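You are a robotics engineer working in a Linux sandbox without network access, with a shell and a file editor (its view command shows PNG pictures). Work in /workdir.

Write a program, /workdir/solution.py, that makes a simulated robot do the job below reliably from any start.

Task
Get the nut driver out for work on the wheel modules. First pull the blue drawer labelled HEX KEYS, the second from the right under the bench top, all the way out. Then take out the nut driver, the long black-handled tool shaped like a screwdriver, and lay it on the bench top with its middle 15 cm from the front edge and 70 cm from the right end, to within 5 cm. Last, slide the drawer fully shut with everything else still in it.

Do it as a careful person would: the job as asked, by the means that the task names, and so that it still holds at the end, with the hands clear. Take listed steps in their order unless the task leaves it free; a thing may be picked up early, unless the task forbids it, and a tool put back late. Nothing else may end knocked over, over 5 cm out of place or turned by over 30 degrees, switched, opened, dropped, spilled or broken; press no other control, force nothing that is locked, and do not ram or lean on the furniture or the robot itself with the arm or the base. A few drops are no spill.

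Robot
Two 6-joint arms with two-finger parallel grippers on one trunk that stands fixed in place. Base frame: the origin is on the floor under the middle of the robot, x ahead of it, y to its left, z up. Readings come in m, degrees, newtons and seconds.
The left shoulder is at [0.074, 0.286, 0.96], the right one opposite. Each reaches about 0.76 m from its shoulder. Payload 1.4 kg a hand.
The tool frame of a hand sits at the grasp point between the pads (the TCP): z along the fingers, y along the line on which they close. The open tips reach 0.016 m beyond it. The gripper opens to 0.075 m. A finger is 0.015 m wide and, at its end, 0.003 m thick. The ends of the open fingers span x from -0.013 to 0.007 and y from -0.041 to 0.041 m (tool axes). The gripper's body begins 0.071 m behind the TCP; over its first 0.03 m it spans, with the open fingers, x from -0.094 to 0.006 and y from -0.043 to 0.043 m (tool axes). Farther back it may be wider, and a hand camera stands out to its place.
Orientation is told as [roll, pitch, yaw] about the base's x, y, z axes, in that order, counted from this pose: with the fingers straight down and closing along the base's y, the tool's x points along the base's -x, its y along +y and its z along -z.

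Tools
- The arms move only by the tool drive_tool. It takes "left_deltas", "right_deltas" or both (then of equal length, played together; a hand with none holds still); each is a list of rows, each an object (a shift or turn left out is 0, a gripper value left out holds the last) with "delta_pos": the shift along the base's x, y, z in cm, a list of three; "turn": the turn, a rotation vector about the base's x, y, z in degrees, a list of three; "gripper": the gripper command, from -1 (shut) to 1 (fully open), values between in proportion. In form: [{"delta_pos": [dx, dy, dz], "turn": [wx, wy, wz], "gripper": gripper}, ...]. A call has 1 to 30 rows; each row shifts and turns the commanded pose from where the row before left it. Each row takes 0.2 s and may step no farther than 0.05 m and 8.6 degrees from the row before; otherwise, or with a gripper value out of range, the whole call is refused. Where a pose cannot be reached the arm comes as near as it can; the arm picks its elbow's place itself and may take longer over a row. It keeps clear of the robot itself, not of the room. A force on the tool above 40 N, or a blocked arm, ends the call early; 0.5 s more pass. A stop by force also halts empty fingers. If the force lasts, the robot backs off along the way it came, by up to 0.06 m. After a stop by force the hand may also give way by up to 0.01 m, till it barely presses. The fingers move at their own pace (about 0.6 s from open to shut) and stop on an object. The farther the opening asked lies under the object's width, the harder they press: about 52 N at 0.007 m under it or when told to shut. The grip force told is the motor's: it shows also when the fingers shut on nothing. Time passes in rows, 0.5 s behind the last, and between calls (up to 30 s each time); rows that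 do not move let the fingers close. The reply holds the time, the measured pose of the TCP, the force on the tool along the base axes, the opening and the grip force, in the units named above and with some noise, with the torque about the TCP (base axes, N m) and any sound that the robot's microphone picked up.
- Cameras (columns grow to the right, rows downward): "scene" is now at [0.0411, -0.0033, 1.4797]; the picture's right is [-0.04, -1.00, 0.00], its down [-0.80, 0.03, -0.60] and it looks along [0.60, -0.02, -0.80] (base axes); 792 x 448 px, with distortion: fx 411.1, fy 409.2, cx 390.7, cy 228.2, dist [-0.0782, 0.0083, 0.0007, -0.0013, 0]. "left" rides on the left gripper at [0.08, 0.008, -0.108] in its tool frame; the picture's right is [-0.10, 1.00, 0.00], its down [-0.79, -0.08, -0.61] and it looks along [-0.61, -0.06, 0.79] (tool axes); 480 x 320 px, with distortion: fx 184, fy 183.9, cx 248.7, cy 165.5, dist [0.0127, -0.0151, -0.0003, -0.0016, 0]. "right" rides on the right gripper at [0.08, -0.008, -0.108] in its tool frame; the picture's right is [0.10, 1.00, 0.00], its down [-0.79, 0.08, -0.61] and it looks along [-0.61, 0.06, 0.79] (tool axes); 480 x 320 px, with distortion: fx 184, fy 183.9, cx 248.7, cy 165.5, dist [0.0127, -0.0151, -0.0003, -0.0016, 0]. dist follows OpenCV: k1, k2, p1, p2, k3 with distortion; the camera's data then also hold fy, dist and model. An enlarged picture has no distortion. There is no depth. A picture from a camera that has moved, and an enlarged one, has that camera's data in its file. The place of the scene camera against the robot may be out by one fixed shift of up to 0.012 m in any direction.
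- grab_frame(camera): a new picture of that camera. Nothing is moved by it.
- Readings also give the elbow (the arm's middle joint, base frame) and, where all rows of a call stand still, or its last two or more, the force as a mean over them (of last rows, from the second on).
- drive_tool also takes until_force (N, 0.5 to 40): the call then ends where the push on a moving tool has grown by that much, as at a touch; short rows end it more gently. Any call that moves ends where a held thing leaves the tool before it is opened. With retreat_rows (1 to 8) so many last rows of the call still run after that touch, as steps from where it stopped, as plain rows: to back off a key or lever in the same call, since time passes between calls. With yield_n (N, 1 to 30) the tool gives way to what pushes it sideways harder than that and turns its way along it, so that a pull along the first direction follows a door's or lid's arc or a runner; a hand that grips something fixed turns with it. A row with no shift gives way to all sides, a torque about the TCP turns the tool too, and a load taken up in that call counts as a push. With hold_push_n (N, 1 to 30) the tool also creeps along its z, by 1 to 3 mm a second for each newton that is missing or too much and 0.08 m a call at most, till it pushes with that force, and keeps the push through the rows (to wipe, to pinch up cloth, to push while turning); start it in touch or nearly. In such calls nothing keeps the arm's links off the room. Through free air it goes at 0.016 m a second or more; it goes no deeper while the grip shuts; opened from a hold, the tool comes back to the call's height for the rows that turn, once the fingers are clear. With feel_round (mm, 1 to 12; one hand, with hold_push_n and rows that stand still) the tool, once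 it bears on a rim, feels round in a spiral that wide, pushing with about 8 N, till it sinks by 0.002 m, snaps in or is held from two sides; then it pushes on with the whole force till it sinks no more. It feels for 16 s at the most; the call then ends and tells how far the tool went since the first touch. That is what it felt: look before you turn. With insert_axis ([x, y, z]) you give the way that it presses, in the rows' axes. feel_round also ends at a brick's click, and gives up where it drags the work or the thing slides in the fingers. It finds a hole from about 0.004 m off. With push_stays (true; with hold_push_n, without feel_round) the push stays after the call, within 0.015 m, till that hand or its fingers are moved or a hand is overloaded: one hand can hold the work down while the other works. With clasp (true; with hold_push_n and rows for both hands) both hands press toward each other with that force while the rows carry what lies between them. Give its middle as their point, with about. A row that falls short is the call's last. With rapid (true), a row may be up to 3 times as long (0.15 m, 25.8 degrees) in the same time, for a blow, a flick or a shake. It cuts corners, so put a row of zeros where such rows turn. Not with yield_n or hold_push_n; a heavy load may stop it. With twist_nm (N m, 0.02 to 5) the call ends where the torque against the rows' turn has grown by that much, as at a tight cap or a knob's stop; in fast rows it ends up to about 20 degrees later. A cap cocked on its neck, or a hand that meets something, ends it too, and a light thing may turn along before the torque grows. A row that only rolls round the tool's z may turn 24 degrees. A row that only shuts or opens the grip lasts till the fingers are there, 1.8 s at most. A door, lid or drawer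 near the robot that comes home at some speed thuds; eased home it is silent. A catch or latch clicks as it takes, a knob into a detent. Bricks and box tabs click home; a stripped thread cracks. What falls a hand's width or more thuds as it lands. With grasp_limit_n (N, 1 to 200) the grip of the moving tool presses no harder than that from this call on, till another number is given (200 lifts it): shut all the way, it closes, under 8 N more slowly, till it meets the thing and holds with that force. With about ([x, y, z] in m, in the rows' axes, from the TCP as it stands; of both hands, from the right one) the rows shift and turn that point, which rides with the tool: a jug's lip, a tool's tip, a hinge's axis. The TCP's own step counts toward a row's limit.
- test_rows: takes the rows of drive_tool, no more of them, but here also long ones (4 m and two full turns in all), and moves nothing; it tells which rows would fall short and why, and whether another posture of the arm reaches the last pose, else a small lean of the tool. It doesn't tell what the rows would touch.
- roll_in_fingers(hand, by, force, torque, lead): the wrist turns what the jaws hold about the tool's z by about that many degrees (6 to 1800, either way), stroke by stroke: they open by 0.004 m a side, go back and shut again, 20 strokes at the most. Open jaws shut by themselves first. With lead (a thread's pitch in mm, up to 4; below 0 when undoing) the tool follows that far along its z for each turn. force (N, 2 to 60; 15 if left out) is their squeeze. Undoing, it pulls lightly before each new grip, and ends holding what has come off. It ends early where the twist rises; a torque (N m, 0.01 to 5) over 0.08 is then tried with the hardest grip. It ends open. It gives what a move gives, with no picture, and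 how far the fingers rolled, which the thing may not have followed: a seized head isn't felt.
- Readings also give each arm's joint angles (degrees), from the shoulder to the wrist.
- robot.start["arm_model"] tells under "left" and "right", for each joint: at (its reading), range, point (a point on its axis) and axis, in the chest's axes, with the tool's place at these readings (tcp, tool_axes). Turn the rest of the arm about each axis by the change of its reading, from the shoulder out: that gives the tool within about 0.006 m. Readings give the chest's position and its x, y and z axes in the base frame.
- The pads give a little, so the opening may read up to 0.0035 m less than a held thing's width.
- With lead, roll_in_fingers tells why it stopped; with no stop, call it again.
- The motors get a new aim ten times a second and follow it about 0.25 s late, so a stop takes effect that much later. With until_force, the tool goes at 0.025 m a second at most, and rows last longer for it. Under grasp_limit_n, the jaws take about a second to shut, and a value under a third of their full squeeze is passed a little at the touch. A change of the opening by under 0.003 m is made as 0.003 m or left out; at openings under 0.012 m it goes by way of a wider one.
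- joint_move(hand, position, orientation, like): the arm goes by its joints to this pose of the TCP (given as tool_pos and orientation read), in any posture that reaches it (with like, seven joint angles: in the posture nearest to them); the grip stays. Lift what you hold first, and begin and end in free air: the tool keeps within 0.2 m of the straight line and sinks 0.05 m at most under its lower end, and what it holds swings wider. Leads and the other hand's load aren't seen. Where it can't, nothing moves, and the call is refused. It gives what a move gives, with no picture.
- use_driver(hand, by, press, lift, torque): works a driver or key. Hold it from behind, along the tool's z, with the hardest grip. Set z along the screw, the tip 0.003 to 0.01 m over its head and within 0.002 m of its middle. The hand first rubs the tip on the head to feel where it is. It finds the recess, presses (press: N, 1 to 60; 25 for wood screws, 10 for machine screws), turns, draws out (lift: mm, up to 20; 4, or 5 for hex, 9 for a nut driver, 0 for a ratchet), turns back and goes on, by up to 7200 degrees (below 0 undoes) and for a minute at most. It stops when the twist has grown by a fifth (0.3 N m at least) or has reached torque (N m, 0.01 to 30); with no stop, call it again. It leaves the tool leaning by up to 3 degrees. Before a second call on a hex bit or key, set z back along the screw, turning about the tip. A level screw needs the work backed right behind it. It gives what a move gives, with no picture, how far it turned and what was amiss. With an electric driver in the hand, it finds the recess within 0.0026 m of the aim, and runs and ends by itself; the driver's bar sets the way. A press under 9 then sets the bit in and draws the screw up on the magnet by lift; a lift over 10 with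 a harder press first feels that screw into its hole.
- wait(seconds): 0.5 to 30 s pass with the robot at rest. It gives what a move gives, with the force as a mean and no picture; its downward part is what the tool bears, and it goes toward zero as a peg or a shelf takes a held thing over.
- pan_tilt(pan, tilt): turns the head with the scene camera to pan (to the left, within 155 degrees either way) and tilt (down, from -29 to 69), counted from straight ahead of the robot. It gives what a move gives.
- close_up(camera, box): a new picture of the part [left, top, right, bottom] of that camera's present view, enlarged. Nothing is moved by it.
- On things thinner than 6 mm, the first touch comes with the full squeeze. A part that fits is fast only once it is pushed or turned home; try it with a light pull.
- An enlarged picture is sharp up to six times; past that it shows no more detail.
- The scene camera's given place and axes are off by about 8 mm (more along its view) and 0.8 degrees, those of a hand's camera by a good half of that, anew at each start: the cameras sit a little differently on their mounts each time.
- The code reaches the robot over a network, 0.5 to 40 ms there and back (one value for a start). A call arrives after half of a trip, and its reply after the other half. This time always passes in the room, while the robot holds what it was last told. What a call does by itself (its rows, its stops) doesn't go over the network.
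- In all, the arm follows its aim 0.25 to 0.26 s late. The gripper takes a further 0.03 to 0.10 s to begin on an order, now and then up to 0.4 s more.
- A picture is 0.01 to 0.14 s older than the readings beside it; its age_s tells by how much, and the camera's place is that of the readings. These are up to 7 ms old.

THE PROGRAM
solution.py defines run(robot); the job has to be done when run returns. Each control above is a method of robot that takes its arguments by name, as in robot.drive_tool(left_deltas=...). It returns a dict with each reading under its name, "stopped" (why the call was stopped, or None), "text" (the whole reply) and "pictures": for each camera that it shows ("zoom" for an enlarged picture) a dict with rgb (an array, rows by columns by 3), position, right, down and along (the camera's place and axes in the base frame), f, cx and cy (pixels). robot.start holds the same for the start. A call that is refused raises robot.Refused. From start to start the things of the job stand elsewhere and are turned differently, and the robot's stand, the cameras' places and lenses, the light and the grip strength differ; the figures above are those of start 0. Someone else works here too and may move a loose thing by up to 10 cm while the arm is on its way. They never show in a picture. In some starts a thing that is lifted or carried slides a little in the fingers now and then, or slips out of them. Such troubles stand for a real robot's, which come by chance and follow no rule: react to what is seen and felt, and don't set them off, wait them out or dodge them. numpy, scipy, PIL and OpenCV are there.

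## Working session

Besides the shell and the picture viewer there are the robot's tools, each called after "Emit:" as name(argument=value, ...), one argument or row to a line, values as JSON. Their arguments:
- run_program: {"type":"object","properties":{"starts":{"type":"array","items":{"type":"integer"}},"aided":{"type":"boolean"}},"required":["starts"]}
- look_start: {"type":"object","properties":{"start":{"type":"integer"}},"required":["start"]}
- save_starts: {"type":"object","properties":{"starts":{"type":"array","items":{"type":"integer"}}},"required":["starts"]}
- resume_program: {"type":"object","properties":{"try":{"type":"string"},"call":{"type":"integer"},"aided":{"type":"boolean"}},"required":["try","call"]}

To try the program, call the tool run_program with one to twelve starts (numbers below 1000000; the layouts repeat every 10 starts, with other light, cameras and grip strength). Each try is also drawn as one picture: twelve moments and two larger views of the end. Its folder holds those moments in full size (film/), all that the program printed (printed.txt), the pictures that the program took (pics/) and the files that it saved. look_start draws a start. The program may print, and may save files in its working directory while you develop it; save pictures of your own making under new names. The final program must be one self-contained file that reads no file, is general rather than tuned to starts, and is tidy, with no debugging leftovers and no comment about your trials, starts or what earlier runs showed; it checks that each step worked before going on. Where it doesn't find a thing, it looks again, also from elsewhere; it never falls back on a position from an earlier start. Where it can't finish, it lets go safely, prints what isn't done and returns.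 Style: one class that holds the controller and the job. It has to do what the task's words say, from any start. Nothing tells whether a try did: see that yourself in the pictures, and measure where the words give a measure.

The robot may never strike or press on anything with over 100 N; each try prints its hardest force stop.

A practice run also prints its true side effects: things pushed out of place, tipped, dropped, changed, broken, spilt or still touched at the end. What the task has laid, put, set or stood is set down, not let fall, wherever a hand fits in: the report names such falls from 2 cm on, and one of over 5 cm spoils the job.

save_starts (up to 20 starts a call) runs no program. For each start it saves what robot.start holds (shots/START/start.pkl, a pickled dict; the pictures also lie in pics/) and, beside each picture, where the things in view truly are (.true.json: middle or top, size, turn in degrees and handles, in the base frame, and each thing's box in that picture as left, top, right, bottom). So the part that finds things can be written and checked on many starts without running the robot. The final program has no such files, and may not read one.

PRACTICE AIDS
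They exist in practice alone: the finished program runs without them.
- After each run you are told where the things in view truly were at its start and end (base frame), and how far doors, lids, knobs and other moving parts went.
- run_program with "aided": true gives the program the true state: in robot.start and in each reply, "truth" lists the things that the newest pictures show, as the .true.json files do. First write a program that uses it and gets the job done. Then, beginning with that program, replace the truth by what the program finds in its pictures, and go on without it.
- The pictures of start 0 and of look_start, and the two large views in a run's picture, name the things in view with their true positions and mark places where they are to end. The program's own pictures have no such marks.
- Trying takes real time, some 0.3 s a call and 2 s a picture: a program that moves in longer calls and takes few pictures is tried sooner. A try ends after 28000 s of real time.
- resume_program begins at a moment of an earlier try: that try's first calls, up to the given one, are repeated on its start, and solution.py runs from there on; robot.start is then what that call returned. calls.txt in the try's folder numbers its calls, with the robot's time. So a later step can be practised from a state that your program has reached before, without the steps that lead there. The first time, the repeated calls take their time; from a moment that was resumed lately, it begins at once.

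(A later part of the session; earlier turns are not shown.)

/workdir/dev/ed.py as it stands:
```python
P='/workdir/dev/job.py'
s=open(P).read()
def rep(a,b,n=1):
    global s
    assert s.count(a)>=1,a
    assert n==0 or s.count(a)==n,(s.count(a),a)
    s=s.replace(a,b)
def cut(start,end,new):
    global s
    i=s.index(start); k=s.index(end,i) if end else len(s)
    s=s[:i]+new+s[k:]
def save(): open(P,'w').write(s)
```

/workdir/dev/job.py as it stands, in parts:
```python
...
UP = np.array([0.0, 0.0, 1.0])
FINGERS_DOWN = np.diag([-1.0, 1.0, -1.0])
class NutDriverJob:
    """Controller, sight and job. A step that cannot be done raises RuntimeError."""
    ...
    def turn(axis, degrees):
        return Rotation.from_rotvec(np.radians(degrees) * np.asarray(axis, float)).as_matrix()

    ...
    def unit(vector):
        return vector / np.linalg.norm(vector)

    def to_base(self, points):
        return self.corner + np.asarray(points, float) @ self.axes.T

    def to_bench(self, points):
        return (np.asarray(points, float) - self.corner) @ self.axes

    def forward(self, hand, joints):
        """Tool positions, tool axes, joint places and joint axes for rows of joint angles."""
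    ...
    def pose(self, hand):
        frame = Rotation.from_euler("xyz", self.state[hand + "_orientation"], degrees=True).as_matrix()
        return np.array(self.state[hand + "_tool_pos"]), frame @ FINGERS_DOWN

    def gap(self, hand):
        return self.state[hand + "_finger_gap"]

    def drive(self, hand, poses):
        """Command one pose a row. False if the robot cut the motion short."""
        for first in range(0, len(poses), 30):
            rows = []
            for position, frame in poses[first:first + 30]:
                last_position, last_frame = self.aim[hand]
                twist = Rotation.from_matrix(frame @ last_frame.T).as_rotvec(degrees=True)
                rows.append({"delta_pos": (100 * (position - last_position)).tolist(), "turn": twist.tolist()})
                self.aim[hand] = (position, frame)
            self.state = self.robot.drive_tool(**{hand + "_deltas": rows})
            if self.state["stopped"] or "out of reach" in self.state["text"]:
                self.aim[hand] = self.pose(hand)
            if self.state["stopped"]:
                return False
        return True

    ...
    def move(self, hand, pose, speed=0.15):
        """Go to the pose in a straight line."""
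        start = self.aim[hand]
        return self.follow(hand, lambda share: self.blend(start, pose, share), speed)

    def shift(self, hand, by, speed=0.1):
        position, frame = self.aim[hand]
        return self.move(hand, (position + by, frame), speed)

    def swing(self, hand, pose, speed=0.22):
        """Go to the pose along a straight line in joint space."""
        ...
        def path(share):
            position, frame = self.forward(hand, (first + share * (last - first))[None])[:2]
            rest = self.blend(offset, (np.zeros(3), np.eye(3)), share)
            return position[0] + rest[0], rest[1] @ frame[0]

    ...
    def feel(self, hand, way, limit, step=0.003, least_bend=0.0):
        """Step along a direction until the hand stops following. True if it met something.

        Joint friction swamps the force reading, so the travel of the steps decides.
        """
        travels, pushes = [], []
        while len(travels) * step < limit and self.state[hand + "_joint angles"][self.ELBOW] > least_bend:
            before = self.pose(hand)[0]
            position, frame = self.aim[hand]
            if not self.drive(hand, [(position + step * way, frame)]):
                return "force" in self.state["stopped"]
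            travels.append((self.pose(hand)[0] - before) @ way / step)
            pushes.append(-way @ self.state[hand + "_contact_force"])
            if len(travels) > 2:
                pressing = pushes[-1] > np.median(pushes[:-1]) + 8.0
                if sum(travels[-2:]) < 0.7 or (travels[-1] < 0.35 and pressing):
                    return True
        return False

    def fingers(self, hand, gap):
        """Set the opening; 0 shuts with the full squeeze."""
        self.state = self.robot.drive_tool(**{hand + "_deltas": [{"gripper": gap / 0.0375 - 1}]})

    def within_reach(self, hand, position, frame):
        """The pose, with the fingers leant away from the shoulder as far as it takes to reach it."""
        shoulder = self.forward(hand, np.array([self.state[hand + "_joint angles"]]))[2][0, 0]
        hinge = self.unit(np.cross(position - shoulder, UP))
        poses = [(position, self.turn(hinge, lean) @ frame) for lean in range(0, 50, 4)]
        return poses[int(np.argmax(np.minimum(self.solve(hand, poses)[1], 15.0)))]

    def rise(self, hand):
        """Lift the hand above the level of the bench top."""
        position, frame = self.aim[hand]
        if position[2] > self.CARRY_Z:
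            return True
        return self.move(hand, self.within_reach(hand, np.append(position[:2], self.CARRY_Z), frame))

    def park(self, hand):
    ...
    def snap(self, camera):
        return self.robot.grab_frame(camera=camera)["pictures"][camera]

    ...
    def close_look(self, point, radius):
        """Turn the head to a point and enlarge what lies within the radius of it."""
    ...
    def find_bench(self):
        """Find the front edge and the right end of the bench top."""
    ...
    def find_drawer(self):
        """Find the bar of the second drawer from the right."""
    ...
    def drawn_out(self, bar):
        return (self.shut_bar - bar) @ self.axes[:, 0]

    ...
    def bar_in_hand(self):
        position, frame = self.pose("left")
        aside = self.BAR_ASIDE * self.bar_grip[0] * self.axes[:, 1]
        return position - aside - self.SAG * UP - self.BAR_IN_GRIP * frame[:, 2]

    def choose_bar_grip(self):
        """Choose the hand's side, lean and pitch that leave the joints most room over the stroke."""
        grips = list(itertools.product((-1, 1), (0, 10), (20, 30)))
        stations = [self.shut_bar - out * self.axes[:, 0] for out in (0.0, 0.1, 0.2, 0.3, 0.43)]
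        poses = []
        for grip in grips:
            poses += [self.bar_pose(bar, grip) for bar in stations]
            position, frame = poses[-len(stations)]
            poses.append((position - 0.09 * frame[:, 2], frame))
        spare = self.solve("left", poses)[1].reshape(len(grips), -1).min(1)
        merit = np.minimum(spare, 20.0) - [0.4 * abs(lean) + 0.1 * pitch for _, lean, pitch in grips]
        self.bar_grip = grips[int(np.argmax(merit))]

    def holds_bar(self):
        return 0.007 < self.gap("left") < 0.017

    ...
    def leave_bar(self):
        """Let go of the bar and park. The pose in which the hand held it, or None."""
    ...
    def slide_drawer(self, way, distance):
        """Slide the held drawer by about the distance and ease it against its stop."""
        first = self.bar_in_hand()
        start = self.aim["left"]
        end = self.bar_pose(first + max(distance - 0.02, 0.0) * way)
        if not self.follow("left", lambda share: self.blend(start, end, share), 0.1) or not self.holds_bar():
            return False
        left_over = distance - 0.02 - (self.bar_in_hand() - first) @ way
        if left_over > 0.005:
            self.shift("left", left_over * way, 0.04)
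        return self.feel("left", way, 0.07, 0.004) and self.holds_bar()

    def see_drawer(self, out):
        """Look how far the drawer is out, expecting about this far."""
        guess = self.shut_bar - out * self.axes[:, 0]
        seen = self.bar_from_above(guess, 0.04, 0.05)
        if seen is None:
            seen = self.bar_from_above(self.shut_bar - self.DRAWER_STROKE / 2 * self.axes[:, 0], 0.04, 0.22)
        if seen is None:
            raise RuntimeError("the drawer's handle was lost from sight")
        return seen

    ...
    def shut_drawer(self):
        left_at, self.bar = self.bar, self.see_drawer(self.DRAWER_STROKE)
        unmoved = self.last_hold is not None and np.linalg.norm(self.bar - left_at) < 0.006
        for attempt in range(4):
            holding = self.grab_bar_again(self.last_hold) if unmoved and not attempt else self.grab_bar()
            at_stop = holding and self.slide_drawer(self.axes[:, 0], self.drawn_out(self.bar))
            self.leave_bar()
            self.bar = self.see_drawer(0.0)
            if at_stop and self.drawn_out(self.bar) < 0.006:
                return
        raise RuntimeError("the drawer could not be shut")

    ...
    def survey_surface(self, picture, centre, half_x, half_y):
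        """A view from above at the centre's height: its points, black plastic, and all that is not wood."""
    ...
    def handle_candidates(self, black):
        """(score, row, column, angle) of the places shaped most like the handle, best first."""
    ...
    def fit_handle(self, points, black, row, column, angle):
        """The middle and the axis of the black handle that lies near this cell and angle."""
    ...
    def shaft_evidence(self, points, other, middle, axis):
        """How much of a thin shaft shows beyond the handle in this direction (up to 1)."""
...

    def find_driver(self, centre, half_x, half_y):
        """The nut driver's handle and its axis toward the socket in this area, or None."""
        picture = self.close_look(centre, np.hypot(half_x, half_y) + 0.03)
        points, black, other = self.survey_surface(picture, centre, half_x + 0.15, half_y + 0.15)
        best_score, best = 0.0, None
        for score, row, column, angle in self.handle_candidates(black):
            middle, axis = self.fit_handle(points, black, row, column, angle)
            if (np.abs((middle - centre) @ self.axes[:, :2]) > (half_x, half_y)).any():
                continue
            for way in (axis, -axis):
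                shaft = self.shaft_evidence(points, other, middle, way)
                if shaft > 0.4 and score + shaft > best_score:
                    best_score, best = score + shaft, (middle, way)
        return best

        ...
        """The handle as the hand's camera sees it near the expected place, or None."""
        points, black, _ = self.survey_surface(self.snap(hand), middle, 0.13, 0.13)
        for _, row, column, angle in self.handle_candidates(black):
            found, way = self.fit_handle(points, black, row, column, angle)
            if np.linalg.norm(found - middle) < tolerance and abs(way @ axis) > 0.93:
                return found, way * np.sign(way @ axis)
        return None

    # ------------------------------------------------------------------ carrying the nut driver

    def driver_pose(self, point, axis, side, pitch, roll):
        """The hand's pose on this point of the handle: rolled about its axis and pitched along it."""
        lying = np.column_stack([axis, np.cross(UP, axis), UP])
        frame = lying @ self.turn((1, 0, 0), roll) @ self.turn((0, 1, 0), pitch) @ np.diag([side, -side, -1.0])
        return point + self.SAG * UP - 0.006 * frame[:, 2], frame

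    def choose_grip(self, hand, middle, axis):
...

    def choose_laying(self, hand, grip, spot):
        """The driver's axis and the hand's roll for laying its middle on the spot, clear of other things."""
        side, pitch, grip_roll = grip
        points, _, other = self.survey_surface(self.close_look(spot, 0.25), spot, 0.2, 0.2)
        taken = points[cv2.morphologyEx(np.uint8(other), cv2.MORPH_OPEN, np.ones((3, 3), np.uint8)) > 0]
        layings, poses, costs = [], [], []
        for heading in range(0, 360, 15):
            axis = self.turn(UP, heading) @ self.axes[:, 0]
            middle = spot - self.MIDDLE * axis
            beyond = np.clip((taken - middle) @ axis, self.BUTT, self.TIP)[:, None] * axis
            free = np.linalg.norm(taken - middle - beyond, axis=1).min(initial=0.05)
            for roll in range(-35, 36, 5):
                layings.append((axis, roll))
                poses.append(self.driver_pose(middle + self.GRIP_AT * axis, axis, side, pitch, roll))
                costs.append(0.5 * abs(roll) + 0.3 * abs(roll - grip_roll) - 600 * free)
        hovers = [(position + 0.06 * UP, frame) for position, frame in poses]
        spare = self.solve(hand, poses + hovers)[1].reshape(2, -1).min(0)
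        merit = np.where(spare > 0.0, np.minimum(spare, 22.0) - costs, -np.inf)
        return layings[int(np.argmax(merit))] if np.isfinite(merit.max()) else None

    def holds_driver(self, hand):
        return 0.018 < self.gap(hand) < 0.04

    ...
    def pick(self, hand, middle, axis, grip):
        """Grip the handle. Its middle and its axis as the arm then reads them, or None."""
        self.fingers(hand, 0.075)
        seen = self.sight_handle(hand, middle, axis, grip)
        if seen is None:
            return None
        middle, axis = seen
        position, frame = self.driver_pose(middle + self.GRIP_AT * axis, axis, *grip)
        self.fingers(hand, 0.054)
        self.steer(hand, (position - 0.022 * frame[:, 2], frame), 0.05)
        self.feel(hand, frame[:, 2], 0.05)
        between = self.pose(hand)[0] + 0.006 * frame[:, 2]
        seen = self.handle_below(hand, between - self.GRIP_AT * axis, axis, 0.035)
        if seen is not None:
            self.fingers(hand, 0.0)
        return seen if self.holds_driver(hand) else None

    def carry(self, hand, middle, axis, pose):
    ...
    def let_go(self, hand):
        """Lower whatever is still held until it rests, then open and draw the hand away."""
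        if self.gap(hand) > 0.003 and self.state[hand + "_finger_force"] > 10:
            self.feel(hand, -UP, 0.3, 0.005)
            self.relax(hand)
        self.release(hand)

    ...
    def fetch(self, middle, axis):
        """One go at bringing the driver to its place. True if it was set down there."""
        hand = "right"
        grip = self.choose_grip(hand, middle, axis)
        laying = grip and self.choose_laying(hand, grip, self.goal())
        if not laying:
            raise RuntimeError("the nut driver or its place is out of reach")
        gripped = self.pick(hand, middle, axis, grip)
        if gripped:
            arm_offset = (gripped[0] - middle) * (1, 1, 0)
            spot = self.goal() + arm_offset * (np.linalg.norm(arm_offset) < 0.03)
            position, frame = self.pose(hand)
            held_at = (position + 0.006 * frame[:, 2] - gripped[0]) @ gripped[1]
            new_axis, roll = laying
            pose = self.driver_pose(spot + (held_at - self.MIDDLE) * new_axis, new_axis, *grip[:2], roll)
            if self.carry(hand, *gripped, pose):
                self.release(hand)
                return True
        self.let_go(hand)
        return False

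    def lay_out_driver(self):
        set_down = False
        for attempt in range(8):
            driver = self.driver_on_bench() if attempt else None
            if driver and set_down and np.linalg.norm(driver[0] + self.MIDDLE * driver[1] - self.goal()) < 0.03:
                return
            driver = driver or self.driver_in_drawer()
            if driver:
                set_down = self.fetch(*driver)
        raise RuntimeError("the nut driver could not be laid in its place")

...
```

View /workdir/m1.png

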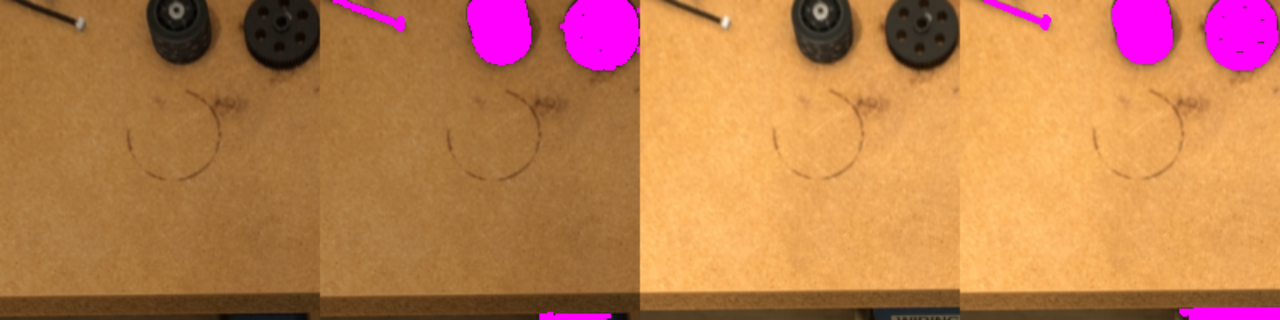

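```bash
cd /workdir; python3 - <<'E'
import sys; sys.path.insert(0,'dev')
from ed import *
rep("""            if not self.drive(hand, [(position + step * way, frame)]):
""","""            if not self.drive(hand, [(position + share * step * way, frame) for share in (0.5, 1.0)]):
""")
rep("np.median(pushes[:-1]) + 8.0","np.median(pushes[:-1]) + 6.0")
rep("(travels[-1] < 0.35 and pressing)","(travels[-1] < 0.5 and pressing)")
cut("        left_over = distance - 0.02","    def see_drawer",'''        left_over = distance - 0.006 - (self.bar_in_hand() - first) @ way
        if left_over > 0.003:
            self.shift("left", left_over * way, 0.03)
        return self.feel("left", way, 0.05, 0.002) and self.holds_bar()

''')
rep("self.drawn_out(self.bar) < 0.006","self.drawn_out(self.bar) < 0.005")
cut("    def find_driver(self","    # ------------------------------------------------------------------ carrying",'''    def look_from_hand(self, point):
        """A picture of the point from the right hand's camera, held well above it."""
        ahead = (point - self.shoulder("right")) * (1, 1, 0)
        frame = self.turn(UP, np.degrees(np.arctan2(ahead[1], ahead[0]))) @ FINGERS_DOWN
        position = np.append((point - 0.15 * self.unit(ahead))[:2], 1.02)
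        self.fingers("right", 0.075)
        self.swing("right", self.within_reach("right", position, frame))
        picture = self.snap("right")
        self.park("right")
        return picture

    def find_driver(self, centre, half_x, half_y, from_hand):
        """The middle of the nut driver's handle and its axis toward the socket in this area, or None."""
        picture = (self.look_from_hand(centre) if from_hand
                   else self.close_look(centre, np.hypot(half_x, half_y) + 0.03))
        points, black, other = self.survey_surface(picture, centre, half_x + 0.15, half_y + 0.15)
        best_score, best = 0.0, None
        for score, row, column, angle in self.handle_candidates(black):
            middle, axis = self.fit_handle(points, black, row, column, angle)
            if (np.abs((middle - centre) @ self.axes[:, :2]) > (half_x, half_y)).any():
                continue
            for way in (axis, -axis):
                shaft = self.shaft_evidence(points, other, middle, way)
                if shaft > 0.4 and score + shaft > best_score:
                    best_score, best = score + shaft, (middle, way)
        return best

    def driver_in_drawer(self, from_hand=False):
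        x, y, _ = self.to_bench(self.bar)
        front = x + self.DRAWER_FACE + 0.02
        centre = self.to_base(((front + 0.1) / 2, y, self.DRAWER_FLOOR_Z + self.HANDLE_RADIUS))
        return self.find_driver(centre, (0.1 - front) / 2, self.DRAWER_WIDTH / 2 - 0.02, from_hand)

    def goal(self):
        return self.to_base((*self.GOAL, self.TOP_Z + self.HANDLE_RADIUS))

    def driver_on_bench(self, from_hand=False):
        return self.find_driver(self.goal(), 0.2, 0.3, from_hand)

    def handle_below(self, hand, middle, axis, tolerance, lane=1.0):
        """The handle as the hand's camera sees it near the expected place, or None.

        What lies farther than the lane from the expected axis is disregarded.
        """
        points, black, _ = self.survey_surface(self.snap(hand), middle, 0.13, 0.13)
        black &= np.abs((points - middle) @ np.cross(UP, axis)) < lane
        for _, row, column, angle in self.handle_candidates(black):
            found, way = self.fit_handle(points, black, row, column, angle)
            if np.linalg.norm(found - middle) < tolerance and abs(way @ axis) > 0.93:
                return found, way * np.sign(way @ axis)
        return None

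''')
rep('''    def within_reach(self, hand, position, frame):
        """The pose, with the fingers leant away from the shoulder as far as it takes to reach it."""
        shoulder = self.forward(hand, np.array([self.state[hand + "_joint angles"]]))[2][0, 0]
        hinge = self.unit(np.cross(position - shoulder, UP))
''','''    def shoulder(self, hand):
        return self.forward(hand, np.array([self.state[hand + "_joint angles"]]))[2][0, 0]

    def within_reach(self, hand, position, frame):
        """The pose, with the fingers leant away from the shoulder as far as it takes to reach it."""
        hinge = self.unit(np.cross(position - self.shoulder(hand), UP))
''')
rep("def choose_laying(self, hand, grip, spot):","def choose_laying(self, hand, grip, old_axis, spot):")
rep("""            for roll in range(-35, 36, 5):
""","""            turning = np.degrees(np.arccos(np.clip(axis @ old_axis, -1.0, 1.0)))
            for roll in range(-35, 36, 5):
""")
rep("0.3 * abs(roll - grip_roll) - 600 * free)","0.2 * abs(roll - grip_roll) + 0.04 * turning - 500 * free)")
rep("hovers = [(position + 0.06 * UP, frame) for position, frame in poses]","hovers = [(position + 0.02 * UP - 0.05 * frame[:, 2], frame) for position, frame in poses]")
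rep("""        seen = self.handle_below(hand, between - self.GRIP_AT * axis, axis, 0.035)
        if seen is not None:
            self.fingers(hand, 0.0)
        return seen if self.holds_driver(hand) else None
""","""        seen = self.handle_below(hand, between - self.GRIP_AT * axis, axis, 0.035, lane=0.023)
        if seen is None:
            return None
        self.fingers(hand, 0.0)
        return (seen[0], axis) if self.holds_driver(hand) else None
""")
rep("""        position, frame = pose
        for step in (lambda: self.rise(hand), lambda: self.swing(hand, (position + 0.06 * UP, frame), 0.18),
                     lambda: self.move(hand, (position + 0.022 * UP, frame), 0.06),
                     lambda: self.feel(hand, -UP, 0.06)):
""","""        low, frame = pose[0] + 0.02 * UP, pose[1]
        for step in (lambda: self.rise(hand), lambda: self.swing(hand, (low - 0.05 * frame[:, 2], frame), 0.18),
                     lambda: self.move(hand, (low, frame), 0.06), lambda: self.feel(hand, -UP, 0.07)):
""")
rep("self.choose_laying(hand, grip, self.goal())","self.choose_laying(hand, grip, axis, self.goal())")
cut("    def lay_out_driver(self",None,'''    def in_place(self, driver, tolerance):
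        return driver is not None and np.linalg.norm(driver[0] + self.MIDDLE * driver[1] - self.goal()) < tolerance

    def lay_out_driver(self):
        driver = self.driver_in_drawer()
        for attempt in range(8):
            driver = driver or self.driver_in_drawer(from_hand=True) or self.driver_on_bench(from_hand=True)
            if driver is None:
                raise RuntimeError("the nut driver was not found")
            set_down = self.fetch(*driver)
            driver = self.driver_on_bench()
            if set_down and self.in_place(driver, 0.032 if attempt < 4 else 0.042):
                return
            driver = driver or self.driver_in_drawer()
        raise RuntimeError("the nut driver could not be laid in its place")

    def check_driver(self):
        """Look once more at the driver, and lay it anew if it has been moved meanwhile."""
        for _ in range(4):
            driver = self.driver_on_bench() or self.driver_on_bench(from_hand=True)
            if self.in_place(driver, 0.042):
                return
            if driver is not None:
                self.fetch(*driver)
        raise RuntimeError("the nut driver does not lie in its place")

    # ------------------------------------------------------------------ the job

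    def get_ready(self):
        for hand in self.PARK:
            self.park(hand)
        self.find_bench()
        self.find_drawer()
        self.choose_bar_grip()

    def stand_down(self):
        """Set down or let go of whatever a hand still holds, and move that hand clear."""
        try:
            if self.squeezing("left"):
                self.leave_bar()
            if self.squeezing("right"):
                self.let_go("right")
        except (RuntimeError, self.robot.Refused) as trouble:
            print(f"The hands may not be clear: {trouble}.")

    def attempt(self, step, what):
        try:
            step()
            return True
        except (RuntimeError, self.robot.Refused) as trouble:
            self.stand_down()
            print(f"Not done: {what} ({trouble}).")
            return False

    def run(self):
        whole = "opening the drawer, laying out the nut driver and shutting the drawer"
        if not (self.attempt(self.get_ready, whole) and self.attempt(self.open_drawer, whole)):
            return
        laid = self.attempt(self.lay_out_driver, "laying out the nut driver")
        shut = self.attempt(self.shut_drawer, "shutting the drawer")
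        if laid and self.attempt(self.check_driver, "laying out the nut driver") and shut:
            print("Done: the nut driver lies in its place and the drawer is shut.")


def run(robot):
    NutDriverJob(robot).run()
''')
rep('''        if self.gap(hand) > 0.003 and self.state[hand + "_finger_force"] > 10:
''','''        if self.squeezing(hand) and self.gap(hand) > 0.003:
''')
rep('''    def drive(self, hand, poses):
''','''    def squeezing(self, hand):
        return self.state[hand + "_finger_force"] > 10.0

    def drive(self, hand, poses):
''')
save()
E
cat > dev/summ.py <<'E'
import sys,re,glob
for d in sorted(glob.glob('/workdir/runs/%s_start*'%sys.argv[1]),key=lambda x:int(x.split('start')[-1])):
    L=open(d+'/log.txt').read().split('\n'); print('==',d.split('/')[-1])
    for l in L:
        if l.startswith('      #'): continue
        if l.startswith('  !!'): print(l[:150]); continue
        m=re.match(r'\.*(\w+)\(.*\) -> (.*?)  \[#(\d+)',l)
        if m and ((m[2] in('False','None') and m[1] in 'find_bar bar_from_above grab_bar grab_bar_again slide_drawer feel handle_below choose_grip choose_laying pick carry fetch sight_handle'.split()) or m[1] in ('choose_grip','choose_laying')): print('  ',m[1],m[2],'#'+m[3])
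E
cat dev/job.py dev/hook.py > solution.py
```

```text
(no output)
```

Emit:
run_program(
  starts=[3,4,5,6,7,8,9],
  aided=true,
)

```text
start 3: the program ran to its end; ended at 184 s after 121 calls; force stops 0; side effects: none; picture: runs/013_start3/film.png
truly, at the start (base frame, m): hex key drawer middle [0.849, -0.29, 0.71], slid to 0.0 (shut 0.0, open 0.4); workbench right end top [0.46, -0.629, 0.86], turned -135.0 degrees
truly, at the end (base frame, m): hex key drawer middle [0.848, -0.29, 0.71], slid to 0.0006 (shut 0.0, open 0.4); nut driver middle [0.64, -0.373, 0.875], turned 79.0 degrees; flanged bearing middle [0.516, -0.7, 0.864], turned -55.0 degrees; flanged bearing middle [0.495, -0.742, 0.864], turned -35.0 degrees; spur gear middle [0.583, -0.654, 0.866], turned 173.0 degrees; wiring drawer middle [0.471, -0.668, 0.71], slid to 0.0 (shut 0.0, open 0.4); square tube middle [0.446, -0.848, 0.873], turned -133.0 degrees
truly, parts that move: hex key drawer slides from 0 (shut) to 400 (open) mm: 0 at the start, 0 to 400 on the way, 0.6 at the end; wiring drawer slides from 0 (shut) to 400 (open) mm: 0 at the start, 0 to 0 on the way, 0 at the end
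Done: the nut driver lies in its place and the drawer is shut.

start 4: the program ran to its end; ended at 242 s after 174 calls; force stops 0; side effects: none; picture: runs/013_start4/film.png
truly, at the start (base frame, m): hex key drawer middle [0.814, -0.255, 0.71], slid to 0.0 (shut 0.0, open 0.4); workbench right end top [0.424, -0.594, 0.86], turned -135.0 degrees; flanged bearing middle [0.481, -0.665, 0.864], turned -55.0 degrees; flanged bearing middle [0.46, -0.707, 0.864], turned -35.0 degrees; spur gear middle [0.548, -0.619, 0.866], turned 173.0 degrees; wiring drawer middle [0.435, -0.633, 0.71], slid to 0.0 (shut 0.0, open 0.4); square tube middle [0.41, -0.813, 0.873], turned -133.0 degrees; big spur gear middle [0.629, -0.566, 0.866], turned 9.0 degrees; wash tub middle [0.552, -0.756, 0.895], turned -135.0 degrees
truly, at the end (base frame, m): hex key drawer middle [0.812, -0.253, 0.71], slid to 0.0021 (shut 0.0, open 0.4); nut driver middle [0.622, -0.325, 0.875], turned 99.0 degrees; flanged bearing middle [0.481, -0.665, 0.864], turned -55.0 degrees; flanged bearing middle [0.46, -0.707, 0.864], turned -35.0 degrees; spur gear middle [0.548, -0.619, 0.866], turned 173.0 degrees; wiring drawer middle [0.435, -0.633, 0.71], slid to 0.0 (shut 0.0, open 0.4); square tube middle [0.41, -0.813, 0.873], turned -133.0 degrees; big spur gear middle [0.629, -0.566, 0.866], turned 9.0 degrees; wash tub middle [0.552, -0.756, 0.895], turned -135.0 degrees
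truly, parts that move: hex key drawer slides from 0 (shut) to 400 (open) mm: 0 at the start, 0 to 400 on the way, 2.1 at the end; wiring drawer slides from 0 (shut) to 400 (open) mm: 0 at the start, 0 to 0 on the way, 0 at the end; module four wheel turns from 0 (shut) to 360 (open) degrees: -0 at the start, -0 to -0 on the way, -0 at the end
Done: the nut driver lies in its place and the drawer is shut.

start 5: the program ran to its end; ended at 172 s after 121 calls; force stops 0; side effects: none; picture: runs/013_start5/film.png
truly, at the start (base frame, m): hex key drawer middle [0.778, -0.219, 0.71], slid to 0.0 (shut 0.0, open 0.4); workbench right end top [0.389, -0.559, 0.86], turned -135.0 degrees; flanged bearing middle [0.446, -0.629, 0.864], turned -55.0 degrees; flanged bearing middle [0.424, -0.672, 0.864], turned -35.0 degrees; spur gear middle [0.513, -0.583, 0.866], turned 173.0 degrees; square tube middle [0.375, -0.778, 0.873], turned -133.0 degrees; wiring drawer middle [0.4, -0.598, 0.71], slid to 0.0 (shut 0.0, open 0.4); big spur gear middle [0.594, -0.53, 0.866], turned 9.0 degrees; wash tub middle [0.516, -0.721, 0.895], turned -135.0 degrees; grease brush middle [0.64, -0.584, 0.864], turned -132.0 degrees
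truly, at the end (base frame, m): hex key drawer middle [0.778, -0.219, 0.71], slid to 0.0002 (shut 0.0, open 0.4); nut driver middle [0.573, -0.283, 0.875], turned -89.0 degrees; workbench right end top [0.389, -0.559, 0.86], turned -135.0 degrees; flanged bearing middle [0.446, -0.629, 0.864], turned -55.0 degrees; flanged bearing middle [0.424, -0.672, 0.864], turned -35.0 degrees; spur gear middle [0.513, -0.583, 0.866], turned 173.0 degrees; square tube middle [0.375, -0.778, 0.873], turned -133.0 degrees; wiring drawer middle [0.4, -0.598, 0.71], slid to 0.0 (shut 0.0, open 0.4); big spur gear middle [0.594, -0.53, 0.866], turned 9.0 degrees; wash tub middle [0.516, -0.721, 0.895], turned -135.0 degrees; grease brush middle [0.64, -0.584, 0.864], turned -132.0 degrees
truly, parts that move: hex key drawer slides from 0 (shut) to 400 (open) mm: 0 at the start, 0 to 400 on the way, 0.2 at the end; wiring drawer slides from 0 (shut) to 400 (open) mm: 0 at the start, 0 to 0 on the way, 0 at the end
Done: the nut driver lies in its place and the drawer is shut.

start 6: the program ran to its end; ended at 210 s after 150 calls; force stops 1, the hardest at 40 N; side effects: none; picture: runs/013_start6/film.png
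truly, at the start (base frame, m): hex key drawer middle [0.814, -0.255, 0.71], slid to 0.0 (shut 0.0, open 0.4); workbench right end top [0.424, -0.594, 0.86], turned -135.0 degrees; flanged bearing middle [0.481, -0.665, 0.864], turned -55.0 degrees; flanged bearing middle [0.46, -0.707, 0.864], turned -35.0 degrees; spur gear middle [0.548, -0.619, 0.866], turned 173.0 degrees; wiring drawer middle [0.435, -0.633, 0.71], slid to 0.0 (shut 0.0, open 0.4); square tube middle [0.41, -0.813, 0.873], turned -133.0 degrees; big spur gear middle [0.629, -0.566, 0.866], turned 9.0 degrees; wash tub middle [0.552, -0.756, 0.895], turned -135.0 degrees
truly, at the end (base frame, m): hex key drawer middle [0.813, -0.254, 0.71], slid to 0.0003 (shut 0.0, open 0.4); nut driver middle [0.635, -0.317, 0.875], turned 48.0 degrees; workbench right end top [0.424, -0.594, 0.86], turned -135.0 degrees; flanged bearing middle [0.481, -0.665, 0.864], turned -55.0 degrees; flanged bearing middle [0.46, -0.707, 0.864], turned -35.0 degrees; spur gear middle [0.548, -0.619, 0.866], turned 173.0 degrees; wiring drawer middle [0.435, -0.633, 0.71], slid to 0.0 (shut 0.0, open 0.4); square tube middle [0.41, -0.813, 0.873], turned -133.0 degrees; big spur gear middle [0.629, -0.566, 0.866], turned 9.0 degrees; wash tub middle [0.552, -0.756, 0.895], turned -135.0 degrees
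truly, parts that move: hex key drawer slides from 0 (shut) to 400 (open) mm: 0 at the start, 0 to 400 on the way, 0.3 at the end; wiring drawer slides from 0 (shut) to 400 (open) mm: 0 at the start, 0 to 0 on the way, 0 at the end
Done: the nut driver lies in its place and the drawer is shut.

start 7: the program ran to its end; ended at 179 s after 128 calls; force stops 0; side effects: none; picture: runs/013_start7/film.png
truly, at the start (base frame, m): hex key drawer middle [0.778, -0.29, 0.71], slid to 0.0 (shut 0.0, open 0.4); workbench right end top [0.389, -0.629, 0.86], turned -135.0 degrees
truly, at the end (base frame, m): hex key drawer middle [0.778, -0.29, 0.71], slid to 0.0003 (shut 0.0, open 0.4); nut driver middle [0.597, -0.38, 0.875], turned -87.0 degrees; workbench right end top [0.389, -0.629, 0.86], turned -135.0 degrees; flanged bearing middle [0.446, -0.7, 0.864], turned -55.0 degrees; flanged bearing middle [0.424, -0.742, 0.864], turned -35.0 degrees; spur gear middle [0.513, -0.654, 0.866], turned 173.0 degrees; wiring drawer middle [0.4, -0.668, 0.71], slid to 0.0 (shut 0.0, open 0.4); big spur gear middle [0.594, -0.601, 0.866], turned 9.0 degrees; square tube middle [0.375, -0.848, 0.873], turned -133.0 degrees; wash tub middle [0.516, -0.792, 0.895], turned -135.0 degrees
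truly, parts that move: hex key drawer slides from 0 (shut) to 400 (open) mm: 0 at the start, 0 to 400 on the way, 0.3 at the end; wiring drawer slides from 0 (shut) to 400 (open) mm: 0 at the start, 0 to 0 on the way, 0 at the end; module four wheel turns from 0 (shut) to 360 (open) degrees: -0 at the start, -0 to -0 on the way, -0 at the end; module four steering fork turns from 0 (shut) to 360 (open) degrees: 42 at the start, 42 to 42 on the way, 42 at the end
Done: the nut driver lies in its place and the drawer is shut.

start 8: the program ran to its end; ended at 160 s after 110 calls; force stops 0; side effects: none; picture: runs/013_start8/film.png
truly, at the start (base frame, m): hex key drawer middle [0.814, -0.255, 0.71], slid to 0.0 (shut 0.0, open 0.4); workbench right end top [0.424, -0.594, 0.86], turned -135.0 degrees; flanged bearing middle [0.481, -0.665, 0.864], turned -55.0 degrees; flanged bearing middle [0.46, -0.707, 0.864], turned -35.0 degrees; spur gear middle [0.548, -0.619, 0.866], turned 173.0 degrees; wiring drawer middle [0.435, -0.633, 0.71], slid to 0.0 (shut 0.0, open 0.4); square tube middle [0.41, -0.813, 0.873], turned -133.0 degrees; big spur gear middle [0.629, -0.566, 0.866], turned 9.0 degrees; wash tub middle [0.552, -0.756, 0.895], turned -135.0 degrees
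truly, at the end (base frame, m): hex key drawer middle [0.813, -0.255, 0.71], slid to 0.0001 (shut 0.0, open 0.4); nut driver middle [0.614, -0.321, 0.875], turned -74.0 degrees; flanged bearing middle [0.481, -0.665, 0.864], turned -55.0 degrees; flanged bearing middle [0.46, -0.707, 0.864], turned -35.0 degrees; spur gear middle [0.548, -0.619, 0.866], turned 173.0 degrees; wiring drawer middle [0.435, -0.633, 0.71], slid to 0.0 (shut 0.0, open 0.4); square tube middle [0.41, -0.813, 0.873], turned -133.0 degrees; big spur gear middle [0.629, -0.566, 0.866], turned 9.0 degrees; wash tub middle [0.552, -0.756, 0.895], turned -135.0 degrees
truly, parts that move: hex key drawer slides from 0 (shut) to 400 (open) mm: 0 at the start, 0 to 400 on the way, 0.1 at the end; wiring drawer slides from 0 (shut) to 400 (open) mm: 0 at the start, 0 to 0 on the way, 0 at the end
Done: the nut driver lies in its place and the drawer is shut.

start 9: the program ran to its end; ended at 212 s after 157 calls; force stops 0; side effects: none; picture: runs/013_start9/film.png
truly, at the start (base frame, m): hex key drawer middle [0.778, -0.29, 0.71], slid to 0.0 (shut 0.0, open 0.4); workbench right end top [0.389, -0.629, 0.86], turned -135.0 degrees; flanged bearing middle [0.424, -0.742, 0.864], turned -35.0 degrees; spur gear middle [0.513, -0.654, 0.866], turned 173.0 degrees; wiring drawer middle [0.4, -0.668, 0.71], slid to 0.0 (shut 0.0, open 0.4); square tube middle [0.375, -0.848, 0.873], turned -133.0 degrees; big spur gear middle [0.594, -0.601, 0.866], turned 9.0 degrees; wash tub middle [0.516, -0.792, 0.895], turned -135.0 degrees
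truly, at the end (base frame, m): hex key drawer middle [0.778, -0.29, 0.71], slid to 0.0006 (shut 0.0, open 0.4); nut driver middle [0.583, -0.358, 0.875], turned 46.0 degrees; workbench right end top [0.389, -0.629, 0.86], turned -135.0 degrees; flanged bearing middle [0.446, -0.7, 0.864], turned -55.0 degrees; flanged bearing middle [0.424, -0.742, 0.864], turned -35.0 degrees; spur gear middle [0.513, -0.654, 0.866], turned 173.0 degrees; wiring drawer middle [0.4, -0.668, 0.71], slid to 0.0 (shut 0.0, open 0.4); big spur gear middle [0.594, -0.601, 0.866], turned 9.0 degrees; square tube middle [0.375, -0.848, 0.873], turned -133.0 degrees; wash tub middle [0.516, -0.792, 0.895], turned -135.0 degrees
truly, parts that move: hex key drawer slides from 0 (shut) to 400 (open) mm: 0 at the start, 0 to 400 on the way, 0.6 at the end; wiring drawer slides from 0 (shut) to 400 (open) mm: 0 at the start, 0 to 0 on the way, 0 at the end; module four wheel turns from 0 (shut) to 360 (open) degrees: -0 at the start, -0 to -0 on the way, -0 at the end; module four steering fork turns from 0 (shut) to 360 (open) degrees: 42 at the start, 42 to 42 on the way, 42 at the end
Done: the nut driver lies in its place and the drawer is shut.
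```

```bash
cd /workdir; python3 dev/summ.py 013; for n in 4 6 9; do echo == $n; grep -v "^      #" runs/013_start$n/log.txt | grep "truth driver\|handle_below\|find_driver\|carry" | uniq | cut -c1-190; done
```

```text
== 013_start3
   feel False #26
   choose_grip (1,10,-15) #45
   choose_laying ([0.275 0.961 0.   ],-30) #47
== 013_start4
   feel False #37
   choose_grip (1,10,-15) #64
   choose_laying ([-0.258  0.966  0.   ],-30) #66
  !! #130 heard: thud 
  !! #133 stopped in row 5 (left hand): the arm was blocked; the commanded pose is now the measured one | stopped
   feel False #158
  !! #165 left hand out of reach, approached as far as the arm can: row 1 (row 1: the arm is stretched; short by 0.003 m and 0.0 degrees) 
== 013_start5
   choose_grip (-1,0,10) #51
   choose_laying ([-0.007 -1.     0.   ],15) #53
== 013_start6
   choose_grip (-1,0,10) #54
   choose_laying ([0.697 0.717 0.   ],-30) #56
  !! #76 stopped in row 1 (right hand): the held thing left the tool; the commanded pose is now the measured one | stopped
   carry False #76
   fetch False #80
   choose_grip (-1,0,10) #84
   choose_laying ([0.697 0.717 0.   ],-30) #86
  !! #139 heard: thud 
  !! #141 stopped in row 2 (left hand): the force on the tool passed its limit at 40 N (the readings are from after the stop); the commanded pose is n
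== 013_start7
   choose_grip (-1,0,0) #52
   choose_laying ([ 0.004 -1.     0.   ],15) #54
  !! #118 heard: thud 
== 013_start8
   choose_grip (-1,0,15) #44
   choose_laying ([ 0.257 -0.966  0.   ],25) #46
== 013_start9
   choose_grip (-1,0,5) #51
   choose_laying ([ 0.001 -1.     0.   ],20) #53
  !! #78 stopped in row 4 (right hand): the held thing left the tool; the commanded pose is now the measured one | stopped
   carry False #78
   fetch False #82
   choose_grip (-1,0,0) #86
   choose_laying ([0.706 0.708 0.   ],-20) #88
  !! #147 heard: thud 
== 4
      truth driver [0.503, 0.013, 0.704] [[0.553, -0.034, 0.704]] 136.0 0
.find_driver([0.562 0.002 0.704],0.232,0.230,False) -> ([ 0.559 -0.031  0.704],[-0.758  0.652  0.   ])  [#64 1.0s]
      truth driver [0.503, 0.013, 0.704] [[0.553, -0.034, 0.704]] 136.0 0
....handle_below(right,[ 0.559 -0.031  0.716],[-0.758  0.652  0.   ],0.060) -> ([ 0.551 -0.029  0.716],[-0.712  0.702  0.   ])  [#70 0.2s]
      truth driver [0.503, 0.013, 0.704] [[0.553, -0.034, 0.704]] 136.0 0
....handle_below(right,[ 0.551 -0.029  0.716],[-0.712  0.702  0.   ],0.025) -> ([ 0.549 -0.027  0.716],[-0.807  0.59   0.   ])  [#72 0.1s]
      truth driver [0.503, 0.013, 0.704] [[0.553, -0.034, 0.704]] 136.0 0
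...handle_below(right,[ 0.551 -0.022  0.709],[-0.807  0.59   0.   ],0.035) -> ([ 0.557 -0.032  0.709],[-0.841  0.541  0.   ])  [#87 0.2s]
..carry(right,[ 0.557 -0.032  0.709],[-0.807  0.59   0.   ],([ 0.629 -0.374  0.892],z[ 0.52 -0.04 -0.85])) -> True  [#104 0.3s]
      truth driver [0.622, -0.325, 0.875] [[0.633, -0.392, 0.875]] 99.0 0
.find_driver([ 0.623 -0.335  0.875],0.200,0.300,False) -> ([ 0.64  -0.389  0.875],[-0.277  0.961  0.   ])  [#110 0.8s]
      truth driver [0.622, -0.325, 0.875] [[0.633, -0.392, 0.875]] 99.0 0
find_driver([ 0.623 -0.335  0.875],0.200,0.300,False) -> ([ 0.641 -0.389  0.875],[-0.266  0.964  0.   ])  [#174 0.8s]
== 6
      truth driver [0.502, 0.014, 0.704] [[0.453, 0.062, 0.704]] -44.0 0
.find_driver([0.55  0.008 0.704],0.231,0.230,False) -> ([0.458 0.065 0.704],[ 0.676 -0.737 -0.   ])  [#54 1.0s]
      truth driver [0.502, 0.014, 0.704] [[0.453, 0.062, 0.704]] -44.0 0
....handle_below(right,[0.458 0.065 0.716],[ 0.676 -0.737 -0.   ],0.060) -> ([0.458 0.062 0.716],[ 0.701 -0.713  0.   ])  [#60 0.2s]
      truth driver [0.502, 0.014, 0.704] [[0.453, 0.062, 0.704]] -44.0 0
....handle_below(right,[0.458 0.062 0.716],[ 0.701 -0.713  0.   ],0.025) -> ([0.452 0.068 0.716],[ 0.683 -0.73   0.   ])  [#62 0.1s]
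      truth driver [0.502, 0.014, 0.704] [[0.453, 0.062, 0.704]] -44.0 0
...handle_below(right,[0.448 0.072 0.72 ],[ 0.683 -0.73   0.   ],0.035) -> ([0.446 0.072 0.72 ],[ 0.745 -0.667 -0.   ])  [#73 0.2s]
..carry(right,[0.446 0.072 0.72 ],[ 0.683 -0.73   0.   ],([ 0.568 -0.352  0.892],z[ 0.36 -0.35 -0.87])) -> False  [#76 0.1s]
      truth driver [0.495, 0.013, 0.705] [[0.445, 0.06, 0.705]] -44.0 10
.find_driver([ 0.616 -0.327  0.875],0.200,0.300,False) -> None  [#82 0.9s]
      truth driver [0.495, 0.013, 0.705] [[0.445, 0.06, 0.705]] -44.0 10
.find_driver([0.55  0.008 0.704],0.231,0.230,False) -> ([0.449 0.063 0.704],[ 0.709 -0.705 -0.   ])  [#84 0.8s]
      truth driver [0.495, 0.013, 0.705] [[0.445, 0.06, 0.705]] -44.0 10
....handle_below(right,[0.449 0.063 0.716],[ 0.709 -0.705 -0.   ],0.060) -> ([0.443 0.07  0.716],[ 0.709 -0.705  0.   ])  [#90 0.1s]
      truth driver [0.495, 0.013, 0.705] [[0.445, 0.06, 0.705]] -44.0 10
....handle_below(right,[0.443 0.07  0.716],[ 0.709 -0.705  0.   ],0.025) -> ([0.442 0.069 0.716],[ 0.663 -0.749 -0.   ])  [#92 0.2s]
      truth driver [0.495, 0.013, 0.705] [[0.445, 0.06, 0.705]] -44.0 10
...handle_below(right,[0.438 0.068 0.717],[ 0.663 -0.749 -0.   ],0.035) -> ([0.44  0.07  0.717],[ 0.704 -0.711  0.   ])  [#103 0.1s]
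..carry(right,[0.44  0.07  0.717],[ 0.663 -0.749 -0.   ],([ 0.57  -0.353  0.892],z[ 0.36 -0.35 -0.87])) -> True  [#122 0.3s]
      truth driver [0.635, -0.317, 0.875] [[0.589, -0.368, 0.875]] 48.0 0
.find_driver([ 0.616 -0.327  0.875],0.200,0.300,False) -> ([ 0.592 -0.359  0.875],[0.699 0.715 0.   ])  [#128 0.8s]
      truth driver [0.635, -0.317, 0.875] [[0.589, -0.368, 0.875]] 48.0 0
find_driver([ 0.616 -0.327  0.875],0.200,0.300,False) -> ([ 0.592 -0.359  0.875],[0.7   0.714 0.   ])  [#150 0.7s]
== 9
      truth driver [0.47, -0.011, 0.704] [[0.421, 0.037, 0.704]] -44.0 0
.find_driver([ 0.522 -0.033  0.704],0.227,0.230,False) -> ([0.426 0.034 0.704],[ 0.707 -0.707 -0.   ])  [#51 1.0s]
      truth driver [0.47, -0.011, 0.704] [[0.421, 0.037, 0.704]] -44.0 0
....handle_below(right,[0.426 0.034 0.716],[ 0.707 -0.707 -0.   ],0.060) -> ([0.423 0.03  0.716],[ 0.717 -0.697 -0.   ])  [#57 0.2s]
      truth driver [0.47, -0.011, 0.704] [[0.421, 0.037, 0.704]] -44.0 0
....handle_below(right,[0.423 0.03  0.716],[ 0.717 -0.697 -0.   ],0.025) -> ([0.424 0.031 0.716],[ 0.699 -0.715  0.   ])  [#59 0.2s]
      truth driver [0.47, -0.011, 0.704] [[0.421, 0.037, 0.704]] -44.0 0
...handle_below(right,[0.424 0.032 0.702],[ 0.699 -0.715  0.   ],0.035) -> ([0.426 0.038 0.702],[ 0.671 -0.741 -0.   ])  [#75 0.2s]
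..carry(right,[0.426 0.038 0.702],[ 0.699 -0.715  0.   ],([ 0.577 -0.318  0.893],z[ 0.34  0.   -0.94])) -> False  [#78 0.1s]
      truth driver [0.458, -0.014, 0.704] [[0.408, 0.031, 0.704]] -42.0 0
.find_driver([ 0.579 -0.368  0.875],0.200,0.300,False) -> None  [#84 0.7s]
      truth driver [0.458, -0.014, 0.704] [[0.408, 0.031, 0.704]] -42.0 0
.find_driver([ 0.522 -0.033  0.704],0.227,0.230,False) -> ([0.413 0.027 0.704],[ 0.734 -0.679  0.   ])  [#86 1.0s]
      truth driver [0.458, -0.014, 0.704] [[0.408, 0.031, 0.704]] -42.0 0
....handle_below(right,[0.413 0.027 0.716],[ 0.734 -0.679  0.   ],0.060) -> ([0.408 0.025 0.716],[ 0.742 -0.67   0.   ])  [#92 0.1s]
      truth driver [0.458, -0.014, 0.704] [[0.408, 0.031, 0.704]] -42.0 0
....handle_below(right,[0.408 0.025 0.716],[ 0.742 -0.67   0.   ],0.025) -> ([0.411 0.025 0.716],[ 0.736 -0.677 -0.   ])  [#94 0.2s]
      truth driver [0.458, -0.014, 0.704] [[0.408, 0.031, 0.704]] -42.0 0
...handle_below(right,[0.412 0.026 0.713],[ 0.736 -0.677 -0.   ],0.035) -> ([0.408 0.032 0.713],[ 0.737 -0.676 -0.   ])  [#108 0.1s]
..carry(right,[0.408 0.032 0.713],[ 0.736 -0.677 -0.   ],([ 0.542 -0.393  0.893],z[ 0.24 -0.24 -0.94])) -> True  [#125 0.3s]
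      truth driver [0.583, -0.358, 0.875] [[0.536, -0.408, 0.875]] 46.0 0
.find_driver([ 0.579 -0.368  0.875],0.200,0.300,False) -> ([ 0.539 -0.403  0.875],[0.653 0.758 0.   ])  [#131 0.7s]
      truth driver [0.583, -0.358, 0.875] [[0.536, -0.408, 0.875]] 46.0 0
find_driver([ 0.579 -0.368  0.875],0.200,0.300,False) -> ([ 0.538 -0.403  0.875],[0.654 0.756 0.   ])  [#157 0.8s]
```

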